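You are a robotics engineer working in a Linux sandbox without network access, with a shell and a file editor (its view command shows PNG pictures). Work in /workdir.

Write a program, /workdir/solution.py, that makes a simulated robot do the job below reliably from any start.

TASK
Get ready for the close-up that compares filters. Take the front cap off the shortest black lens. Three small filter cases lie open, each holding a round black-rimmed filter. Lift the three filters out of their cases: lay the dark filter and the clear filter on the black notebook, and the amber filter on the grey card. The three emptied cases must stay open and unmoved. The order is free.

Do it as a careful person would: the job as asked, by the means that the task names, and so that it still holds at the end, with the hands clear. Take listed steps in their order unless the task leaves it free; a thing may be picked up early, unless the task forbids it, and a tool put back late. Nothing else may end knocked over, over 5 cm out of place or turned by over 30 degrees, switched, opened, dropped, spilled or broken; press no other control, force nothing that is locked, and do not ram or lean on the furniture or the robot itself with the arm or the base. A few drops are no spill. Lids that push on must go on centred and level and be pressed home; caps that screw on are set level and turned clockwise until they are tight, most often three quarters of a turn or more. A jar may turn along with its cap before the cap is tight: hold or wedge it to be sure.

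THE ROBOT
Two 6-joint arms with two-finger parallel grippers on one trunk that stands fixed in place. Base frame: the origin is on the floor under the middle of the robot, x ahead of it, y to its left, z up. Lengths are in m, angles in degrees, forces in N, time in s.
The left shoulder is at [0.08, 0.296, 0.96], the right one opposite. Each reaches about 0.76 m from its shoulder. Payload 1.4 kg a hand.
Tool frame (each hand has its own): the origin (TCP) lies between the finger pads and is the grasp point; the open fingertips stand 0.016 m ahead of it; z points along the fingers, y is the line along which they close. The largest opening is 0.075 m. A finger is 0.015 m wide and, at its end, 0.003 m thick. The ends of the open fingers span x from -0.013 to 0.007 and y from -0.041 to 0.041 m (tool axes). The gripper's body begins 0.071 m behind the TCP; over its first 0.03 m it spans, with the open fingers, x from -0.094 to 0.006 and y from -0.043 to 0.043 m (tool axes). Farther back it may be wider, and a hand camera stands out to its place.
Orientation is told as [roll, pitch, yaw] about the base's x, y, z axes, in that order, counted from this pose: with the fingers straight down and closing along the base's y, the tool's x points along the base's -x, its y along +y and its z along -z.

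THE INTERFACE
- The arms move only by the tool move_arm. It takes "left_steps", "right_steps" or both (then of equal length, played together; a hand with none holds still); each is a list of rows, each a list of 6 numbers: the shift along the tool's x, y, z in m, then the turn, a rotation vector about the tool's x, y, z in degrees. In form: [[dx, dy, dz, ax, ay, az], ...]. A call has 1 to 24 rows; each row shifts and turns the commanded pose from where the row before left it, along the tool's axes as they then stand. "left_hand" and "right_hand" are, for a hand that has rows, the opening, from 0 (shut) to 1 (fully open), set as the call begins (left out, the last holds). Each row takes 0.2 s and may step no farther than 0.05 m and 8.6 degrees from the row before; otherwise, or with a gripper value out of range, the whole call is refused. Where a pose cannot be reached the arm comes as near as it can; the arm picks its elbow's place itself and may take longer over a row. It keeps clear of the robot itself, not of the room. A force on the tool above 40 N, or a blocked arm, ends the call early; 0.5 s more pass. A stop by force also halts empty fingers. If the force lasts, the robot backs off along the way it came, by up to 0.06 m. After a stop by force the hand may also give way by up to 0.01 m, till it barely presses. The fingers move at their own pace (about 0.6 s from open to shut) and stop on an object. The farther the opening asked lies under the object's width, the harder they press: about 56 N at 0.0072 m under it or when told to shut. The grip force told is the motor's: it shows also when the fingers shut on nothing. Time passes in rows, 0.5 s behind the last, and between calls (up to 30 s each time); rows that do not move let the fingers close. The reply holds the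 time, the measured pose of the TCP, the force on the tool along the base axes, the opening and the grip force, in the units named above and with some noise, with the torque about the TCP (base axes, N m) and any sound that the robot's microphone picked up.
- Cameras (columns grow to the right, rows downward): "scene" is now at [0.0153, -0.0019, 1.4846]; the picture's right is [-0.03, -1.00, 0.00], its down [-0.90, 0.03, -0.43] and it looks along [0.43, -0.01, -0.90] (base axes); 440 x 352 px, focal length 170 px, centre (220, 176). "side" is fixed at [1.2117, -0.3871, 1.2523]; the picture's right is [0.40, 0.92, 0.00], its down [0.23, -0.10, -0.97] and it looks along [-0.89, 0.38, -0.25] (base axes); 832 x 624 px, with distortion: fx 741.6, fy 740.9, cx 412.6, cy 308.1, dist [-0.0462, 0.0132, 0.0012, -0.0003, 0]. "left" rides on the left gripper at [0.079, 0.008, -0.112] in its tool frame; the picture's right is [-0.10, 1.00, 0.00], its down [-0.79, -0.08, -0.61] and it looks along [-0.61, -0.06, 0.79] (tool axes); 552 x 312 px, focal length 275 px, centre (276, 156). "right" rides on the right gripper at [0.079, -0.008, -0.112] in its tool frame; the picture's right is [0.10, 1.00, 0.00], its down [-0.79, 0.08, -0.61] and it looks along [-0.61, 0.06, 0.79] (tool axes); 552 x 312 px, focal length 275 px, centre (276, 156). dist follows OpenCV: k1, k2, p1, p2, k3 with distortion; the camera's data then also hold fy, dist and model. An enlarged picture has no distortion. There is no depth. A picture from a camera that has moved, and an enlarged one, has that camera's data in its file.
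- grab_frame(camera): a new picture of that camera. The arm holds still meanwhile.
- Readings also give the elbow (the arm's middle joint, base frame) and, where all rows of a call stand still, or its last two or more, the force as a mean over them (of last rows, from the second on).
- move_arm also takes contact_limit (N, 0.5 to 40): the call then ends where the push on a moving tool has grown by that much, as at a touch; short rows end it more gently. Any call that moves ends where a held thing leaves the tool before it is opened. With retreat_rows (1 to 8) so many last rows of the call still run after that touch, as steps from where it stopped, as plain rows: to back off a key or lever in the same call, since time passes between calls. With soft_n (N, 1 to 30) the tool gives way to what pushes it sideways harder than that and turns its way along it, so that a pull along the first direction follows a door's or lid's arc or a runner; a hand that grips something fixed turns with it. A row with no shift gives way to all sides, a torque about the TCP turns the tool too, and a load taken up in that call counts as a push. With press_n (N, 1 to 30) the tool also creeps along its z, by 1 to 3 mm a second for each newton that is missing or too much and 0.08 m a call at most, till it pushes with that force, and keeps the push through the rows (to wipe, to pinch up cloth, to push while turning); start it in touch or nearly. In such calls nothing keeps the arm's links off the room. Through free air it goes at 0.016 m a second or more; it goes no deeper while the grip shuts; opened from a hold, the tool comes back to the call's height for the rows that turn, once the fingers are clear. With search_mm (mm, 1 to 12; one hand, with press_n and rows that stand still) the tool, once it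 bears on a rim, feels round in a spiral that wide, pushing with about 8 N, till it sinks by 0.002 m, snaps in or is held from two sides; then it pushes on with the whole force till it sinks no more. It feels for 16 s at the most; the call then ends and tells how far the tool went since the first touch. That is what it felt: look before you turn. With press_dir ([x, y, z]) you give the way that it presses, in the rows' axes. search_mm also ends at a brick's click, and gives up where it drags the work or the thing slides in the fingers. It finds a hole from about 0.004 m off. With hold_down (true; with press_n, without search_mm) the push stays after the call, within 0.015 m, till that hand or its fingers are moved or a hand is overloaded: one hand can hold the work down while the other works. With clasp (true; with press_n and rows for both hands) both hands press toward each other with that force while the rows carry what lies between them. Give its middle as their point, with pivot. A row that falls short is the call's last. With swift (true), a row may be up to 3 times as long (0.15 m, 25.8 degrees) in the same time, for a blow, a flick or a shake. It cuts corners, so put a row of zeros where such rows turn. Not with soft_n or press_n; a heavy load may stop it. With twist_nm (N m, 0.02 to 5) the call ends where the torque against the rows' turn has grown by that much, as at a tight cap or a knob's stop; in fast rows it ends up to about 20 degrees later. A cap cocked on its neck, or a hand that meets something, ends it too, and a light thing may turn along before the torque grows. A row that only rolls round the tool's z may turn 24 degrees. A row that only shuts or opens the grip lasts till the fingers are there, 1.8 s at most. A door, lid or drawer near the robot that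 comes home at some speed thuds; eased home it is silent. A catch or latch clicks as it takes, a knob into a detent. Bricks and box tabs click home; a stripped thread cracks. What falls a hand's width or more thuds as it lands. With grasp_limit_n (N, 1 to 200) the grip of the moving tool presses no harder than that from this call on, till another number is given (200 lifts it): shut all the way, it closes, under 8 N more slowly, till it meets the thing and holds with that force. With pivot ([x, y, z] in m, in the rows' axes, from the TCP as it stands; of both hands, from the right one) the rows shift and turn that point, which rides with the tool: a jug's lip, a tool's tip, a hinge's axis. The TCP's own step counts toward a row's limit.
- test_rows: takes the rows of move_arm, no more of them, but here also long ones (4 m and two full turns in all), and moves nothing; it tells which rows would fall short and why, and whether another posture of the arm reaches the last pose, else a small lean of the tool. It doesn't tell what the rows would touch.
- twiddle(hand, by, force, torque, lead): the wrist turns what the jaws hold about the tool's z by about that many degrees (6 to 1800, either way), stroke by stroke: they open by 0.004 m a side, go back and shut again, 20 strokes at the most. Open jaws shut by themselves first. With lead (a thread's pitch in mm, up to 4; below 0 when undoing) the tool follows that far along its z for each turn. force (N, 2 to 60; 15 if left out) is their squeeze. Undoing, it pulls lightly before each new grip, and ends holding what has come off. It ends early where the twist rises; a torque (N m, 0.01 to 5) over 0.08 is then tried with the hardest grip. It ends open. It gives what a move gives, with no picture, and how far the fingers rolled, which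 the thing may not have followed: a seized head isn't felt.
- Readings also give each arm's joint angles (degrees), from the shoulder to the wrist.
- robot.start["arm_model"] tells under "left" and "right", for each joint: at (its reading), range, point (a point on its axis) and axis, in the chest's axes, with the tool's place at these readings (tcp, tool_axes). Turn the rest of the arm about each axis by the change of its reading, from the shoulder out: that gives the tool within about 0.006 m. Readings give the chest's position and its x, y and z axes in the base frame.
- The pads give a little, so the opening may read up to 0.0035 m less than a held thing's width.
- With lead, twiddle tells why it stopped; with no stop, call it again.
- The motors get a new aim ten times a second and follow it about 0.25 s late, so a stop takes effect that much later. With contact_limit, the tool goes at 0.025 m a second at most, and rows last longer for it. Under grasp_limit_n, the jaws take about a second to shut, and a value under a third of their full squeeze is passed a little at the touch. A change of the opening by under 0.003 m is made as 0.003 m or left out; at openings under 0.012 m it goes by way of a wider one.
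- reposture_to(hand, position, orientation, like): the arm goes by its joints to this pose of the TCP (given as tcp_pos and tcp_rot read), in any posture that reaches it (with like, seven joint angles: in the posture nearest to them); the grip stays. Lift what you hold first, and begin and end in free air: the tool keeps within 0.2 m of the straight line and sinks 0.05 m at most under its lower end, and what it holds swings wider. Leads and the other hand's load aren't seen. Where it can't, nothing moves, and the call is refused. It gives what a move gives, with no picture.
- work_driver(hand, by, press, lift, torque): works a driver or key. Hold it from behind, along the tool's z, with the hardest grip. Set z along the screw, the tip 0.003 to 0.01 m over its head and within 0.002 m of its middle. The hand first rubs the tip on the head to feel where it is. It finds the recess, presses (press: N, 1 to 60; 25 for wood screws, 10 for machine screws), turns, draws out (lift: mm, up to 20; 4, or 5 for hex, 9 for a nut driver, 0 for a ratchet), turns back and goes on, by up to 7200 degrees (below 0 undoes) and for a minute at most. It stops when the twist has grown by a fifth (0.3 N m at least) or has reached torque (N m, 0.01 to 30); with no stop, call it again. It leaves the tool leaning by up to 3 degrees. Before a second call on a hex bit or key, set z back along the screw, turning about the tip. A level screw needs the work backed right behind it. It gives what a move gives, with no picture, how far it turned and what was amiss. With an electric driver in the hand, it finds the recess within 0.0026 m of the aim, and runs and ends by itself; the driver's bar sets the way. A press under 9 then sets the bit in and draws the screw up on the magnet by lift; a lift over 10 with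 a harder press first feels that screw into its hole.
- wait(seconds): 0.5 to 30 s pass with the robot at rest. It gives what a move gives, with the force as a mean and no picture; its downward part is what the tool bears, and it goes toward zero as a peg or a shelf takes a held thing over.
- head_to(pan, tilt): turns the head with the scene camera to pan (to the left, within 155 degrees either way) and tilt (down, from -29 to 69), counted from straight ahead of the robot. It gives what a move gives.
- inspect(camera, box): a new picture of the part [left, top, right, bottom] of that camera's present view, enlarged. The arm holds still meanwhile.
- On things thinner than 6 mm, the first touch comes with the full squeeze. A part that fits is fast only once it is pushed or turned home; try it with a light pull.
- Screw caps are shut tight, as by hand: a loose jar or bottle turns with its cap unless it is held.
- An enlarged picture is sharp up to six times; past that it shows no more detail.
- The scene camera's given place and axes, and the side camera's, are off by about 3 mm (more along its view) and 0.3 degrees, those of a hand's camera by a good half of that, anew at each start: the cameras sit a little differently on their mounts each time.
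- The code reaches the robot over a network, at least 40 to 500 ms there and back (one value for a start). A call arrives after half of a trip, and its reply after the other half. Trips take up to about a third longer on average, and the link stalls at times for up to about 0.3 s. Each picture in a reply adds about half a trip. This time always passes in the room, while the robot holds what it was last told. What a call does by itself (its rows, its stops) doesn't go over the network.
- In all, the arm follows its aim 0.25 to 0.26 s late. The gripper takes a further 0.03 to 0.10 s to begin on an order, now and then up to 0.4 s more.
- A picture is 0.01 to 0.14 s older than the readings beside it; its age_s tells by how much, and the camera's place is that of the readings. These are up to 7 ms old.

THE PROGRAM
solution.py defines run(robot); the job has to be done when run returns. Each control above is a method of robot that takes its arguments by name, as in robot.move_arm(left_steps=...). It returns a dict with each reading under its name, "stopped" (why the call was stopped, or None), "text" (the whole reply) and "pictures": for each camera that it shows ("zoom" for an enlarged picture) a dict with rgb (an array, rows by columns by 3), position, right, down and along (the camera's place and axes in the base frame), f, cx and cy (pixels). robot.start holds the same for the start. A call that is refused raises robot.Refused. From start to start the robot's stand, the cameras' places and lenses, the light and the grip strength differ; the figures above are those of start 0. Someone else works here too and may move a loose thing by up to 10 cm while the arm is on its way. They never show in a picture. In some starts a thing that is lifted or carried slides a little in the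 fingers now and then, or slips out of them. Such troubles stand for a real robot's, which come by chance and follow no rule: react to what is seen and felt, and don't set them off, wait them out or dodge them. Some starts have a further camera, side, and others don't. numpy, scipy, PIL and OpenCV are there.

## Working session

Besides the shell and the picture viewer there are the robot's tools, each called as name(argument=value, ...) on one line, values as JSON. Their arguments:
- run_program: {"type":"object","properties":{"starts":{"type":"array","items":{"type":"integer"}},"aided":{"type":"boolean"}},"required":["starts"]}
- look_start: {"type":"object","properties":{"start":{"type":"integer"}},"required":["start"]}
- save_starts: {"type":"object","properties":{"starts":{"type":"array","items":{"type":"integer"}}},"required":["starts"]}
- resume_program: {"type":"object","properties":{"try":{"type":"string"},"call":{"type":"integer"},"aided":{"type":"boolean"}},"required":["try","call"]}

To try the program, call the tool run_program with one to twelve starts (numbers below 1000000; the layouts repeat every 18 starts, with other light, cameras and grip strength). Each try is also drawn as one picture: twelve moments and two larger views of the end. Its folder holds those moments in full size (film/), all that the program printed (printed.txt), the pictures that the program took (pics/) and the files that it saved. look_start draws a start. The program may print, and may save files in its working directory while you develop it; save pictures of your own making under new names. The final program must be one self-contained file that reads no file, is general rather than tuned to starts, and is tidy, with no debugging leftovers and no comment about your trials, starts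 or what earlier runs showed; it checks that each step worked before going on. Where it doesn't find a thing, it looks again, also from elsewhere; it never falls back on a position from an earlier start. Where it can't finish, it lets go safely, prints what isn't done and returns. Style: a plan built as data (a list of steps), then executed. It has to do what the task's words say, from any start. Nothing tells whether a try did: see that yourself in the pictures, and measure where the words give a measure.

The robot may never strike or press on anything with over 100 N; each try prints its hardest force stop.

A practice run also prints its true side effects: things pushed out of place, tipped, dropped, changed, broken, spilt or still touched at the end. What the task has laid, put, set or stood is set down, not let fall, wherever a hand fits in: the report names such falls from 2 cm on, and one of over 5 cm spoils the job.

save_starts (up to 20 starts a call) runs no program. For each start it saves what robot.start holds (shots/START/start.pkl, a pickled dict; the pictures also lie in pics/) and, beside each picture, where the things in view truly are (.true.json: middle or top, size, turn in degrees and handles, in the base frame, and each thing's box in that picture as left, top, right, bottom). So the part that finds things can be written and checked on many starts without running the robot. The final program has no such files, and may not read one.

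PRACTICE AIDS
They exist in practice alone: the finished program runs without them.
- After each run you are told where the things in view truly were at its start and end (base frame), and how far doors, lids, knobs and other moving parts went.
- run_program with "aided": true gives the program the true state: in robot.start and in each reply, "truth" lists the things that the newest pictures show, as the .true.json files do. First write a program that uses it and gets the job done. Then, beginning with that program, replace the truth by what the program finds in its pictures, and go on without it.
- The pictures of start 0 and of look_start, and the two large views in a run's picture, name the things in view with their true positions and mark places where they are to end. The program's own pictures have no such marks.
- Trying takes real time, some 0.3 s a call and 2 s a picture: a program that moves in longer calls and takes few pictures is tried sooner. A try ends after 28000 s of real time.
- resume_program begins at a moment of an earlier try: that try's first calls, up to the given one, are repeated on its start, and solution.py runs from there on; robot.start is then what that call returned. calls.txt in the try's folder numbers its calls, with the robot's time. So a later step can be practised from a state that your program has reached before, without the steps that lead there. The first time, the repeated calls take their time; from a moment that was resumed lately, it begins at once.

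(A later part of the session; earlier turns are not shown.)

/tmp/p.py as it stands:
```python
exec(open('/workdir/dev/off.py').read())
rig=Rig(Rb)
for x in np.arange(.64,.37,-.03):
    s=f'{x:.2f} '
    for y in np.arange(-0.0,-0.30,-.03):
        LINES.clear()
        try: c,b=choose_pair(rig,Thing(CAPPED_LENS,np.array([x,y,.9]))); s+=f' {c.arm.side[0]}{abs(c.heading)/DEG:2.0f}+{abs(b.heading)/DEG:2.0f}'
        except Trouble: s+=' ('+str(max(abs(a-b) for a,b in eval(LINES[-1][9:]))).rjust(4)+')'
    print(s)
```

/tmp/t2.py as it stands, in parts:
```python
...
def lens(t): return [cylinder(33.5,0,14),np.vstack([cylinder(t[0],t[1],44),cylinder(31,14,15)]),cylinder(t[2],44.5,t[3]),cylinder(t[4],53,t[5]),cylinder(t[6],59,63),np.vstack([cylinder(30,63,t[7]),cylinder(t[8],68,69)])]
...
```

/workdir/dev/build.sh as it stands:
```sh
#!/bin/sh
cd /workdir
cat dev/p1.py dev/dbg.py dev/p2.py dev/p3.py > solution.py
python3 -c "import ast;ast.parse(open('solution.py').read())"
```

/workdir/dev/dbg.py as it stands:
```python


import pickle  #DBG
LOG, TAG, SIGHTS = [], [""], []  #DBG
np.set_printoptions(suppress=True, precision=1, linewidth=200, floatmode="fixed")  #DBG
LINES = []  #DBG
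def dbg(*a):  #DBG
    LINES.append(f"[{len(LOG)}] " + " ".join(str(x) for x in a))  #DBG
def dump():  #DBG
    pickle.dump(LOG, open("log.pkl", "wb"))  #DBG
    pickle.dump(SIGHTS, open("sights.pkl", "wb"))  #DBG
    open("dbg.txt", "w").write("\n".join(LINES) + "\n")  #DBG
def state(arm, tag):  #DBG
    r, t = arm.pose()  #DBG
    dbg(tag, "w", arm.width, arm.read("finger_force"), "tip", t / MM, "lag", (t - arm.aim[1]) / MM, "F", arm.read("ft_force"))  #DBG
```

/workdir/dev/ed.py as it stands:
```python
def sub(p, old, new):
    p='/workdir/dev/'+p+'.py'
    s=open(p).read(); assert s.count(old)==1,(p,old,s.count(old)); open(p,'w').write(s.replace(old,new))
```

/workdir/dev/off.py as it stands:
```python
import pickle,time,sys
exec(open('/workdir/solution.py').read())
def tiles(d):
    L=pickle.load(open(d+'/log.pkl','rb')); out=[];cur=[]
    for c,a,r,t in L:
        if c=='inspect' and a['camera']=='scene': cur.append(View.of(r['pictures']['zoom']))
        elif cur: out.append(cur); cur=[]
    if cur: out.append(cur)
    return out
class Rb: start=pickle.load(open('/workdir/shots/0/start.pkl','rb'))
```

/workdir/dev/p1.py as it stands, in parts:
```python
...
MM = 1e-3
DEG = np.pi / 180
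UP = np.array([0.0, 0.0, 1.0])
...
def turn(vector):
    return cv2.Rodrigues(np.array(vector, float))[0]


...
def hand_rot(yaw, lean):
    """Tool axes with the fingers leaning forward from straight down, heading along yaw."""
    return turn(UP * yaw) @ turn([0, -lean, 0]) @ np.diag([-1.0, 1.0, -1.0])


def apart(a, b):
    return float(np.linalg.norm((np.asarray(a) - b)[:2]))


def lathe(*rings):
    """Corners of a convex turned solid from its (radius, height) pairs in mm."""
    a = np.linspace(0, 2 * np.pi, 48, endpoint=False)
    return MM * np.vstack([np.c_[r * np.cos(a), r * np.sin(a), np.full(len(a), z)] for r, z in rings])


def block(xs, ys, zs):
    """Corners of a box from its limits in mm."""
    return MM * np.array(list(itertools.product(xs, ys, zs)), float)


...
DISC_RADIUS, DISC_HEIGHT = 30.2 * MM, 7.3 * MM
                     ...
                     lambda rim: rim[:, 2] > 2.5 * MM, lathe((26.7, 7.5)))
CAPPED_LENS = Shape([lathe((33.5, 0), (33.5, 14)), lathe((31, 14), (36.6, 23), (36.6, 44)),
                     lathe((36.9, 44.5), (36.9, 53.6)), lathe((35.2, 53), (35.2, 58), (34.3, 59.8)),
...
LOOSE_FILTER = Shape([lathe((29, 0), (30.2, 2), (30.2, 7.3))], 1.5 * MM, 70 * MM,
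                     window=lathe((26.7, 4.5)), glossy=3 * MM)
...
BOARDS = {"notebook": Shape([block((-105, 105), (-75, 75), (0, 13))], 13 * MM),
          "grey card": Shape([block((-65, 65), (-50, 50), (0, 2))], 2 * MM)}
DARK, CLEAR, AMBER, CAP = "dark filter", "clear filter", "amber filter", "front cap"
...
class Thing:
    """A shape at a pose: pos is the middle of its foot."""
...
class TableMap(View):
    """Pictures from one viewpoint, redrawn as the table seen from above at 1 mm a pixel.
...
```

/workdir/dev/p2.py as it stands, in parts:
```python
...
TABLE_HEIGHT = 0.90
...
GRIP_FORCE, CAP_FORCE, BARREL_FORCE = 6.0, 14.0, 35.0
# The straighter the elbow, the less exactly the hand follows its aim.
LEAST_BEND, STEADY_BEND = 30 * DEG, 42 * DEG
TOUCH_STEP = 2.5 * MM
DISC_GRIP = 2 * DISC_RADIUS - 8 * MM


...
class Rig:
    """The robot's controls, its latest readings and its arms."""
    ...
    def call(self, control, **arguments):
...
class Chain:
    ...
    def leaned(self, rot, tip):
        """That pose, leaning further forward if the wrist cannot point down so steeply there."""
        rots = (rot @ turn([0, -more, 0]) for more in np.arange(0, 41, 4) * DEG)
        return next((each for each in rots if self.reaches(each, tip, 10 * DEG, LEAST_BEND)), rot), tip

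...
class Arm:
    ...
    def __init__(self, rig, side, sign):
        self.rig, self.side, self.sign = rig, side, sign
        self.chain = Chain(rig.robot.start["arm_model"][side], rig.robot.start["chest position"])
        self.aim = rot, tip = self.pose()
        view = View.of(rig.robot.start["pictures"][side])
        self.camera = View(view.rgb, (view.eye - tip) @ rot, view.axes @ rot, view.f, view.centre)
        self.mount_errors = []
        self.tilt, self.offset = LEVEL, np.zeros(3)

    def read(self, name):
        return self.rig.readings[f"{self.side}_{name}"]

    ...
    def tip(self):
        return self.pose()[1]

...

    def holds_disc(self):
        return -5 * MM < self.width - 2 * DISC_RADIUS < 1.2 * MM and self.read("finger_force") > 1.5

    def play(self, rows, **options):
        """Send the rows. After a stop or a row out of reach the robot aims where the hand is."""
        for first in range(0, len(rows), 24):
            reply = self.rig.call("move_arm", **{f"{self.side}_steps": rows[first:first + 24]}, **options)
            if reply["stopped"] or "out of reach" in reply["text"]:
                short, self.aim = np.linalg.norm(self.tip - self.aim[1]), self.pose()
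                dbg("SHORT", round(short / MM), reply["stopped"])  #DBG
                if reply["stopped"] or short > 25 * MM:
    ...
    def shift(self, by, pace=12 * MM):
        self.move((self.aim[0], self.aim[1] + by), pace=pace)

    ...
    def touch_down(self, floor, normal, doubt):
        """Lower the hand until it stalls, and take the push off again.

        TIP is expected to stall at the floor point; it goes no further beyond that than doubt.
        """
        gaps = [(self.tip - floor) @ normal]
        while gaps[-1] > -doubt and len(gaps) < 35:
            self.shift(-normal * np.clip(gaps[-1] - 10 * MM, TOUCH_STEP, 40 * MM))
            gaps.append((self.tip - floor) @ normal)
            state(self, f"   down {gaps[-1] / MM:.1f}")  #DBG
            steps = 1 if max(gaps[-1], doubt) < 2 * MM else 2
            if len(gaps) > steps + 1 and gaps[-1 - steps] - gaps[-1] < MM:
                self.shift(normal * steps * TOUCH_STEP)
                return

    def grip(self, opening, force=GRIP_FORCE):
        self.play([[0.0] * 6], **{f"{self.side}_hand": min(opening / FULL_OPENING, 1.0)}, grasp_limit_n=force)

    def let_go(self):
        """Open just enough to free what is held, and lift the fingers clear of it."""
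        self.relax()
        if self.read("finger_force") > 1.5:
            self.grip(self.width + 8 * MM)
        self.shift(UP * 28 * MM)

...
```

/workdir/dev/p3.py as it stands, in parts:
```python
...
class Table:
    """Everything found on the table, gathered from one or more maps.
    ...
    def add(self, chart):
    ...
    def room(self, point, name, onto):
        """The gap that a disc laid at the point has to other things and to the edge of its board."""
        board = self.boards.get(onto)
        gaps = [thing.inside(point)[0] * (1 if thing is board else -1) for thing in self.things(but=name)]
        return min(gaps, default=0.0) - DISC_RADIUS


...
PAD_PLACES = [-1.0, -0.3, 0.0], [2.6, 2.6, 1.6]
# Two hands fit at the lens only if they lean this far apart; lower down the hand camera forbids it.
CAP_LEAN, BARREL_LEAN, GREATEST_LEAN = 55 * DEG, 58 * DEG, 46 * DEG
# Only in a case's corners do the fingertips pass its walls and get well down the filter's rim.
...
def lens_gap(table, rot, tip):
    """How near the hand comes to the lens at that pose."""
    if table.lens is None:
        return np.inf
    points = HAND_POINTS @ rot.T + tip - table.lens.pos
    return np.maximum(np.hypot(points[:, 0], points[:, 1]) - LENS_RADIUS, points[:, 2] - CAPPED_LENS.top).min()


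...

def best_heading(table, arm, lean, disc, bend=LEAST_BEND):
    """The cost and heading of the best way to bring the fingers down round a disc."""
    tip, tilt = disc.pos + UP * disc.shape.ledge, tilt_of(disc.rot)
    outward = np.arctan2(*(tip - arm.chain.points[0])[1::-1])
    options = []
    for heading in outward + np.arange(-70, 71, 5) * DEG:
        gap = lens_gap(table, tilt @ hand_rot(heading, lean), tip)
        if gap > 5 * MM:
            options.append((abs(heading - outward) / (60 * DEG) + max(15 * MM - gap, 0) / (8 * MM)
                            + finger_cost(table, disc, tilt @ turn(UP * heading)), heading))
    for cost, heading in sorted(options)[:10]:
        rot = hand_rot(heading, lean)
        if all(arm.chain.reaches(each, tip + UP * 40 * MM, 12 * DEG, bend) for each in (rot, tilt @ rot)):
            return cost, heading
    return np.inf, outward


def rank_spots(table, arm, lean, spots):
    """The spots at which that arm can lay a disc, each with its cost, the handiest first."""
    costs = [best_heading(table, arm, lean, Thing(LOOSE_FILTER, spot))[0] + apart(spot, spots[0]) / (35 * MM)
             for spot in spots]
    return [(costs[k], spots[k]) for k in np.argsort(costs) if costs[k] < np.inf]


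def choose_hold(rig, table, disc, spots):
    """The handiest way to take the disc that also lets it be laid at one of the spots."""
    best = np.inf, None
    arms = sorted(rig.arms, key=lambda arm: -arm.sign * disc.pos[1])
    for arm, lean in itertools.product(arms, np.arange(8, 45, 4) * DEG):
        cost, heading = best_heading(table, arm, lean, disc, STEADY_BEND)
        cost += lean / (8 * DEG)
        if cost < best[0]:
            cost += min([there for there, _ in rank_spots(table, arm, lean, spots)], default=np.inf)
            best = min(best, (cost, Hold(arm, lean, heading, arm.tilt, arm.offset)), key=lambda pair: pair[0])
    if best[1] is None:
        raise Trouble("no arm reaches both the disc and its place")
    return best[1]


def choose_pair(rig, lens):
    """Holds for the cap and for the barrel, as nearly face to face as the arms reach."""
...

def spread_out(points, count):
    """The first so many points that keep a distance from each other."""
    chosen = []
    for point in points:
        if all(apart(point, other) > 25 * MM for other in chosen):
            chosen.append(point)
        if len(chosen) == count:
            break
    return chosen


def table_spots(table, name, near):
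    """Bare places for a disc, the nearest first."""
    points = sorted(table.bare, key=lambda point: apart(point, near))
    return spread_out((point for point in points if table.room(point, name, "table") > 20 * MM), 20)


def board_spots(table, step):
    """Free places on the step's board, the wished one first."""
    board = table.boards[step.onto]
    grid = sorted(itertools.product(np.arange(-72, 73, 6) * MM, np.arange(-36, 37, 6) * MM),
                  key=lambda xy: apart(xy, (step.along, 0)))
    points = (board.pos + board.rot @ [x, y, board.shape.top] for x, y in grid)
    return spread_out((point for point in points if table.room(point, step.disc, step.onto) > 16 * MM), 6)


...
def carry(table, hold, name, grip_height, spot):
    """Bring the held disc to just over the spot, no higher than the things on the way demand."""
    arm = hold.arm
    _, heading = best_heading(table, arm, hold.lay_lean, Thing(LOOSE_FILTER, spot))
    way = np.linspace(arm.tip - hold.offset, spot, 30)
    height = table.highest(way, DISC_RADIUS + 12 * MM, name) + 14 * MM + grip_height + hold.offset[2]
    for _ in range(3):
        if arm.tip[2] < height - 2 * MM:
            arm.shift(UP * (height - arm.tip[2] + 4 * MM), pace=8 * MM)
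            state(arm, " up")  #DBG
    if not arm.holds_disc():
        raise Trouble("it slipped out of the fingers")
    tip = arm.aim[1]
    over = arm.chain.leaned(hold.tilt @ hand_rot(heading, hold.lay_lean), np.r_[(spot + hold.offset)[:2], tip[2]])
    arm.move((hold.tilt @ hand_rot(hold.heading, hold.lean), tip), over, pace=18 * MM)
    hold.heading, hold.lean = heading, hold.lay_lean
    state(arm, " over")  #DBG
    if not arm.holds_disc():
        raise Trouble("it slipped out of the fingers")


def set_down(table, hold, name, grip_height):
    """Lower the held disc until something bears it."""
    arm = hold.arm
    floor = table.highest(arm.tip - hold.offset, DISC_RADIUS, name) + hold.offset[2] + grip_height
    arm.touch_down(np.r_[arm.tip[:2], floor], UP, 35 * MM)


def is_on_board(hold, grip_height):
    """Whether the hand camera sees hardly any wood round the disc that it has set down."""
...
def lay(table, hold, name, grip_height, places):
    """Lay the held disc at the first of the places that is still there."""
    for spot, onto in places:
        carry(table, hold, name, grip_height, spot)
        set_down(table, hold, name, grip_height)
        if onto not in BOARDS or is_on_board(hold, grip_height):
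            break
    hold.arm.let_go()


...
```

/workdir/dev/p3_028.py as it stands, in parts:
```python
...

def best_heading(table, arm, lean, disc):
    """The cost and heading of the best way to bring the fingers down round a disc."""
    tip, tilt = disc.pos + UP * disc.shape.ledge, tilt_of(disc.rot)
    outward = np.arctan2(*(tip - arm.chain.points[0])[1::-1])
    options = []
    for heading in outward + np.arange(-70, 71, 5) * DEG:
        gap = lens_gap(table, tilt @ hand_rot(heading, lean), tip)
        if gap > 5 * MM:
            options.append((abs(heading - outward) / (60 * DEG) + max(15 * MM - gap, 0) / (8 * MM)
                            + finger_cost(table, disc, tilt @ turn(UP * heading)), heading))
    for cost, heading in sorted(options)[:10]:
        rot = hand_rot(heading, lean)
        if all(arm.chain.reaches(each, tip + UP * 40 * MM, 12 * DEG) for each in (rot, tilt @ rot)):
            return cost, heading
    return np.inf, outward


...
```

```bash
cd /workdir/dev; for p in p1 p2 p3; do cp $p.py ${p}_039.py; done; python - <<'E'
from ed import sub
sub('p1', "lathe((31, 14), (36.6, 23), (36.6, 44)),", "lathe((31, 13), (36.6, 23), (36.6, 46)),")
sub('p2', '''        """That pose, leaning further forward if the wrist cannot point down so steeply there."""
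        rots = (rot @ turn([0, -more, 0]) for more in np.arange(0, 41, 4) * DEG)''',
'''        """That pose, leaning further forward if the wrist cannot point down so steeply there."""
        rots = (rot @ turn([0, -more, 0]) for more in np.arange(0, GREATEST_LEAN - np.arccos(-rot[2, 2]), 4 * DEG))''')
sub('p2', '''LEAST_BEND, STEADY_BEND = 30 * DEG, 42 * DEG
''', '''LEAST_BEND, STEADY_BEND = 30 * DEG, 42 * DEG
# Leaning further, the hand camera would meet the table before the fingers.
GREATEST_LEAN = 46 * DEG
''')
sub('p3', '''# Two hands fit at the lens only if they lean this far apart; lower down the hand camera forbids it.
CAP_LEAN, BARREL_LEAN, GREATEST_LEAN = 55 * DEG, 58 * DEG, 46 * DEG''', '''# Two hands fit at the lens only if they lean this far apart.
CAP_LEAN, BARREL_LEAN = 55 * DEG, 58 * DEG''')
sub('p2', '''        self.mount_errors = []
''', '''        self.mount_errors, self.is_shut = [], False
''')
sub('p2', '''    def holds_disc(self):
        return -5 * MM < self.width - 2 * DISC_RADIUS < 1.2 * MM and self.read("finger_force") > 1.5
''', '''    def holds_disc(self):
        """Whether the shut fingers press on a disc. If width and force disagree, they are read again."""
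        for _ in range(3):
            if not (self.is_shut and -5 * MM < self.width - 2 * DISC_RADIUS < 4 * MM):
                break
            if self.read("finger_force") > 1.5 and self.width - 2 * DISC_RADIUS < 1.2 * MM:
                return True
            self.rig.call("wait", seconds=0.5)
        return False
''')
sub('p2', '''    def grip(self, opening, force=GRIP_FORCE):
''', '''    def grip(self, opening, force=GRIP_FORCE):
        self.is_shut = opening <= DISC_GRIP
''')
sub('p2', '''        if self.read("finger_force") > 1.5:
            self.grip(self.width + 8 * MM)''', '''        if self.is_shut:
            self.grip(self.width + 8 * MM)''')
sub('p2', '''            self.shift(-normal * np.clip(gaps[-1] - 10 * MM, TOUCH_STEP, 40 * MM))
            gaps.append((self.tip - floor) @ normal)
            state(self, f"   down {gaps[-1] / MM:.1f}")  #DBG
''', '''            step = np.clip(gaps[-1] - 10 * MM, TOUCH_STEP, 30 * MM)
            self.shift(-normal * step)
            gaps.append((self.tip - floor) @ normal)
            state(self, f"   down {gaps[-1] / MM:.1f}")  #DBG
            short = step - (gaps[-2] - gaps[-1])
            if short > 12 * MM:
                self.shift(normal * short)
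                return
''')
sub('p3', '''def best_heading(table, arm, lean, disc, bend=LEAST_BEND):''', '''def best_heading(table, arm, lean, disc, bend=STEADY_BEND):''')
sub('p3', "best_heading(table, arm, lean, disc, STEADY_BEND)", "best_heading(table, arm, lean, disc)")
sub('p3', '''def rank_spots(table, arm, lean, spots):
    """The spots at which that arm can lay a disc, each with its cost, the handiest first."""
    costs = [best_heading(table, arm, lean, Thing(LOOSE_FILTER, spot))[0] + apart(spot, spots[0]) / (35 * MM)
             for spot in spots]''', '''def lay_heading(table, arm, lean, spot):
    """The cost and heading for laying a disc at a spot. Only a board is worth stretching for."""
    bend = LEAST_BEND if spot[2] > TABLE_HEIGHT + MM else STEADY_BEND
    return best_heading(table, arm, lean, Thing(LOOSE_FILTER, spot), bend)


def rank_spots(table, arm, lean, spots):
    """The spots at which that arm can lay a disc, each with its cost, the handiest first."""
    costs = [lay_heading(table, arm, lean, spot)[0] + apart(spot, spots[0]) / (35 * MM) for spot in spots]''')
sub('p3', "_, heading = best_heading(table, arm, hold.lay_lean, Thing(LOOSE_FILTER, spot))", "_, heading = lay_heading(table, arm, hold.lay_lean, spot)")
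sub('p3', '''    """Lower the held disc until something bears it."""''', '''    """Lower the held disc until something bears it. Returns whether that is about as low as expected."""''')
sub('p3', '''    arm.touch_down(np.r_[arm.tip[:2], floor], UP, 35 * MM)
''', '''    arm.touch_down(np.r_[arm.tip[:2], floor], UP, 35 * MM)
    return arm.tip[2] < floor + 25 * MM
''')
sub('p3', '''    """Lay the held disc at the first of the places that is still there."""
    for spot, onto in places:
        carry(table, hold, name, grip_height, spot)
        set_down(table, hold, name, grip_height)
        if onto not in BOARDS or is_on_board(hold, grip_height):
            break''', '''    """Lay the held disc at the first of the places that is still there and free."""
    for spot, onto in places:
        carry(table, hold, name, grip_height, spot)
        if set_down(table, hold, name, grip_height) and (onto not in BOARDS or is_on_board(hold, grip_height)):
            break''')
E
cd ..; dev/build.sh; cat > dev/spots.py <<'E'
exec(open('/workdir/dev/off.py').read())
import glob
for d in sorted(glob.glob('/workdir/runs/03[49]_*')):
    ms=tiles(d); M=TableMap(ms[0],0.9); T=Table({}); T.add(M)
    class R: start=Rb.start
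    rig=Rig(R); hold,barrel=choose_pair(rig,T.lens)
    sp=table_spots(T,CAP,T.lens.pos); rk=rank_spots(T,hold.arm,hold.lay_lean,sp)
    s=f'{d[-11:]} {hold.arm.side} lens {T.lens.pos[:2]/MM} n={len(rk)}'
    for c,p in rk[:3]:
        h=lay_heading(T,hold.arm,hold.lay_lean,p)[1]
        s+=f' | {c:.2f} {(p[:2]/MM).round().astype(int)} h{h/DEG:.0f} gap{lens_gap(T,hand_rot(h,hold.lay_lean),p+UP*2*MM)/MM:.0f}'
    print(s)
E
python dev/spots.py
```

```text
034_start13 right lens [ 479.5 -163.0] n=14 | 0.25 [ 410 -110] h14 gap15 | 1.07 [420 -80] h21 gap15 | 2.26 [450 -80] h-21 gap16
034_start14 right lens [ 521.8 -124.8] n=4 | 0.92 [500 -40] h-24 gap15 | 1.69 [460 -60] h6 gap16 | 4.44 [ 460 -190] h15 gap31
034_start15 right lens [ 475.5 -171.2] n=17 | 0.00 [ 410 -230] h11 gap30 | 0.86 [ 410 -260] h7 gap37 | 3.76 [ 410 -110] h9 gap17
034_start16 right lens [ 526.4 -118.2] n=6 | 1.68 [530 -30] h-25 gap9 | 2.04 [480 -40] h-3 gap15 | 2.29 [450 -30] h35 gap23
034_start17 right lens [ 535.9 -122.3] n=6 | 0.00 [ 470 -180] h16 gap34 | 0.86 [ 470 -210] h12 gap41 | 3.76 [470 -60] h10 gap16
034_start20 right lens [ 518.0 -119.6] n=8 | 0.75 [480 -40] h-13 gap15 | 0.90 [450 -30] h35 gap18 | 1.36 [450 -60] h12 gap16
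034_start21 right lens [ 478.1 -120.4] n=12 | 0.83 [440 -40] h-11 gap14 | 0.90 [410 -30] h38 gap18 | 1.36 [410 -60] h14 gap15
034_start22 right lens [ 476.3 -169.7] n=18 | 0.75 [440 -90] h-16 gap16 | 0.90 [410 -80] h32 gap18 | 1.36 [ 410 -110] h9 gap17
039_start18 right lens [ 482.9 -116.2] n=10 | 1.08 [470 -30] h-32 gap15 | 1.65 [440 -40] h-11 gap16 | 2.76 [500 -30] h-33 gap8
039_start19 right lens [ 475.8 -169.2] n=17 | 0.33 [ 410 -110] h9 gap16 | 1.39 [430 -90] h-5 gap16 | 3.34 [480 -80] h-42 gap17
039_start23 right lens [ 532.7 -121.3] n=6 | 0.00 [ 460 -170] h18 gap39 | 0.90 [ 470 -200] h14 gap35 | 3.57 [470 -60] h5 gap16
039_start24 right lens [ 471.0 -118.7] n=9 | 2.35 [470 -30] h-37 gap15 | 2.70 [570 -30] h-17 gap13 | 3.04 [430 -40] h-10 gap15
039_start25 right lens [ 471.0 -169.2] n=17 | 2.18 [510 -90] h-45 gap7 | 2.26 [470 -80] h-37 gap16 | 2.28 [560 -80] h-21 gap14
039_start26 right lens [ 541.2 -121.9] n=8 | 0.00 [460 -90] h28 gap16 | 1.07 [470 -60] h20 gap15 | 1.81 [480 -30] h33 gap16
039_start27 right lens [ 477.6 -116.4] n=12 | 1.85 [490 -30] h-33 gap9 | 1.90 [460 -30] h-26 gap15 | 2.66 [420 -50] h-0 gap17
039_start28 right lens [ 479.3 -170.4] n=17 | 0.67 [440 -90] h-11 gap16 | 0.90 [410 -80] h32 gap21 | 1.28 [ 410 -110] h14 gap17
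```

```bash
cd /workdir/dev; python - <<'E'
from ed import sub
sub('p3', '''def best_heading(table, arm, lean, disc, bend=STEADY_BEND):
    """The cost and heading of the best way to bring the fingers down round a disc."""''',
'''def best_heading(table, arm, lean, disc, bend=STEADY_BEND, least_gap=5 * MM):
    """The cost and heading of the best way to bring the fingers down round a disc, clear of the lens."""''')
sub('p3', '''        if gap > 5 * MM:
            options.append((abs(heading - outward) / (60 * DEG) + max(15 * MM - gap, 0) / (8 * MM)''',
'''        if gap > least_gap:
            options.append((abs(heading - outward) / (60 * DEG) + max(least_gap + 10 * MM - gap, 0) / (8 * MM)''')
sub('p3', "Thing(LOOSE_FILTER, spot), bend)", "Thing(LOOSE_FILTER, spot), bend, 14 * MM)")
E
cd ..; dev/build.sh; python dev/spots.py
```

```text
034_start13 right lens [ 479.5 -163.0] n=10 | 0.50 [ 410 -110] h-1 gap25 | 1.49 [420 -80] h-4 gap26 | 2.51 [450 -80] h-36 gap26
034_start14 right lens [ 521.8 -124.8] n=4 | 1.48 [500 -40] h-34 gap21 | 1.94 [460 -60] h-9 gap26 | 4.44 [ 460 -190] h15 gap31
034_start15 right lens [ 475.5 -171.2] n=13 | 0.00 [ 410 -230] h11 gap30 | 0.86 [ 410 -260] h7 gap37 | 4.01 [ 410 -110] h-6 gap26
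034_start16 right lens [ 526.4 -118.2] n=5 | 2.32 [480 -40] h-18 gap24 | 2.37 [450 -30] h30 gap26 | 2.76 [460 -60] h-4 gap25
034_start17 right lens [ 535.9 -122.3] n=5 | 0.00 [ 470 -180] h16 gap34 | 0.86 [ 470 -210] h12 gap41 | 4.01 [470 -60] h-5 gap25
034_start20 right lens [ 518.0 -119.6] n=5 | 1.00 [480 -40] h-28 gap25 | 1.15 [450 -30] h20 gap24 | 1.61 [450 -60] h-3 gap26
034_start21 right lens [ 478.1 -120.4] n=9 | 1.03 [440 -40] h-26 gap24 | 1.18 [410 -30] h23 gap24 | 1.63 [410 -60] h-1 gap24
034_start22 right lens [ 476.3 -169.7] n=15 | 1.00 [440 -90] h-31 gap26 | 1.17 [410 -80] h17 gap24 | 1.61 [ 410 -110] h-6 gap27
039_start18 right lens [ 482.9 -116.2] n=6 | 1.79 [470 -30] h-37 gap19 | 1.90 [440 -40] h-26 gap26 | 4.52 [ 420 -180] h18 gap34
039_start19 right lens [ 475.8 -169.2] n=14 | 0.58 [ 410 -110] h-6 gap26 | 1.64 [430 -90] h-20 gap25 | 3.43 [ 410 -230] h11 gap31
039_start23 right lens [ 532.7 -121.3] n=5 | 0.00 [ 460 -170] h18 gap39 | 0.90 [ 470 -200] h14 gap35 | 3.82 [470 -60] h-10 gap26
039_start24 right lens [ 471.0 -118.7] n=7 | 3.29 [430 -40] h-25 gap25 | 3.47 [470 -30] h-37 gap15 | 4.46 [ 610 -120] h63 gap24
039_start25 right lens [ 471.0 -169.2] n=12 | 2.69 [560 -80] h-31 gap21 | 2.98 [470 -80] h-42 gap19 | 3.05 [590 -80] h-22 gap28
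039_start26 right lens [ 541.2 -121.9] n=7 | 0.25 [460 -90] h13 gap26 | 1.40 [470 -60] h0 gap27 | 2.00 [ 460 -160] h19 gap48
039_start27 right lens [ 477.6 -116.4] n=6 | 2.49 [460 -30] h-36 gap21 | 2.91 [420 -50] h-15 gap27 | 4.86 [ 410 -180] h19 gap39
039_start28 right lens [ 479.3 -170.4] n=14 | 0.92 [440 -90] h-26 gap25 | 1.07 [410 -80] h22 gap25 | 1.53 [ 410 -110] h-1 gap26
```

```bash
cd /workdir/dev; python - <<'E'
from ed import sub
sub('p3', "Thing(LOOSE_FILTER, spot), bend, 14 * MM)", "Thing(LOOSE_FILTER, spot), bend, 10 * MM)")
sub('p3', '''    costs = [lay_heading(table, arm, lean, spot)[0] + apart(spot, spots[0]) / (35 * MM) for spot in spots]
    return [(costs[k], spots[k]) for k in np.argsort(costs) if costs[k] < np.inf]''',
'''    costs = [lay_heading(table, arm, lean, spot)[0] + off / (35 * MM) for off, spot in spots]
    return [(costs[k], spots[k][1]) for k in np.argsort(costs) if costs[k] < np.inf]''')
sub('p3', '''def spread_out(points, count):
    """The first so many points that keep a distance from each other."""
    chosen = []
    for point in points:
        if all(apart(point, other) > 25 * MM for other in chosen):
            chosen.append(point)
        if len(chosen) == count:
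            break
    return chosen


def table_spots(table, name, near):
    """Bare places for a disc, the nearest first."""
    points = sorted(table.bare, key=lambda point: apart(point, near))
    return spread_out((point for point in points if table.room(point, name, "table") > 20 * MM), 20)


def board_spots(table, step):
    """Free places on the step's board, the wished one first."""
    board = table.boards[step.onto]
    grid = sorted(itertools.product(np.arange(-72, 73, 6) * MM, np.arange(-36, 37, 6) * MM),
                  key=lambda xy: apart(xy, (step.along, 0)))
    points = (board.pos + board.rot @ [x, y, board.shape.top] for x, y in grid)
    return spread_out((point for point in points if table.room(point, step.disc, step.onto) > 16 * MM), 6)
''', '''def nearest_spots(points, wished, is_free, count):
    """So many free points that keep apart from each other, each with its distance from the wished place."""
    spots = []
    for point in sorted(points, key=lambda point: apart(point, wished)):
        if len(spots) < count and all(apart(point, other) > 25 * MM for _, other in spots) and is_free(point):
            spots.append((apart(point, wished), point))
    return spots


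def table_spots(table, name, near):
    return nearest_spots(table.bare, near, lambda point: table.room(point, name, "table") > 20 * MM, 20)


def board_spots(table, step):
    board = table.boards[step.onto]
    grid = block(range(-72, 73, 6), range(-36, 37, 6), (board.shape.top / MM,))
    return nearest_spots(board.pos + grid @ board.rot.T, board.pos + board.rot[:, 0] * step.along,
                         lambda point: table.room(point, step.disc, step.onto) > 16 * MM, 6)
''')
E
cd ..; dev/build.sh; python dev/spots.py
```

```text
034_start13 right lens [ 479.5 -163.0] n=11 | 2.57 [ 410 -220] h13 gap35 | 2.91 [ 410 -110] h4 gap21 | 3.18 [ 410 -250] h8 gap40
034_start14 right lens [ 521.8 -124.8] n=4 | 2.57 [ 460 -190] h15 gap31 | 3.14 [460 -60] h1 gap19 | 3.24 [ 460 -220] h11 gap40
034_start15 right lens [ 475.5 -171.2] n=15 | 2.51 [ 410 -230] h11 gap30 | 2.98 [ 410 -110] h4 gap20 | 3.15 [ 410 -260] h7 gap37
034_start16 right lens [ 526.4 -118.2] n=5 | 2.59 [ 460 -180] h17 gap36 | 3.02 [460 -60] h1 gap21 | 3.24 [ 460 -210] h13 gap43
034_start17 right lens [ 535.9 -122.3] n=6 | 2.50 [ 470 -180] h16 gap34 | 3.08 [470 -60] h5 gap19 | 3.13 [ 470 -210] h12 gap41
034_start20 right lens [ 518.0 -119.6] n=6 | 2.60 [ 450 -180] h17 gap37 | 3.03 [450 -60] h7 gap20 | 3.23 [ 450 -210] h13 gap44
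034_start21 right lens [ 478.1 -120.4] n=11 | 2.59 [ 410 -180] h19 gap38 | 3.10 [410 -60] h4 gap21 | 3.22 [ 410 -210] h14 gap45
034_start22 right lens [ 476.3 -169.7] n=16 | 2.56 [ 410 -230] h11 gap31 | 2.96 [ 410 -110] h4 gap20 | 3.20 [ 410 -260] h7 gap38
039_start18 right lens [ 482.9 -116.2] n=7 | 2.56 [ 420 -180] h18 gap34 | 3.23 [ 420 -210] h14 gap43 | 3.41 [440 -40] h-21 gap22
039_start19 right lens [ 475.8 -169.2] n=15 | 2.56 [ 410 -230] h11 gap31 | 2.97 [ 410 -110] h4 gap20 | 3.20 [ 410 -260] h7 gap38
039_start23 right lens [ 532.7 -121.3] n=6 | 2.50 [ 460 -170] h18 gap39 | 2.88 [ 470 -200] h14 gap35 | 3.05 [470 -60] h0 gap20
039_start24 right lens [ 471.0 -118.7] n=9 | 2.68 [ 410 -190] h17 gap34 | 3.45 [430 -40] h-20 gap21 | 4.33 [470 -30] h-37 gap15
039_start25 right lens [ 471.0 -169.2] n=15 | 2.67 [ 410 -240] h10 gap27 | 3.38 [430 -90] h-20 gap21 | 3.85 [470 -80] h-42 gap19
039_start26 right lens [ 541.2 -121.9] n=8 | 2.56 [ 460 -160] h19 gap48 | 2.62 [ 480 -190] h15 gap31 | 2.62 [460 -90] h23 gap20
039_start27 right lens [ 477.6 -116.4] n=8 | 2.65 [ 410 -180] h19 gap39 | 3.18 [420 -50] h-5 gap20 | 3.30 [ 410 -210] h14 gap47
039_start28 right lens [ 479.3 -170.4] n=15 | 2.61 [ 410 -230] h11 gap34 | 2.96 [ 410 -110] h9 gap20 | 3.24 [ 410 -260] h7 gap40
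```

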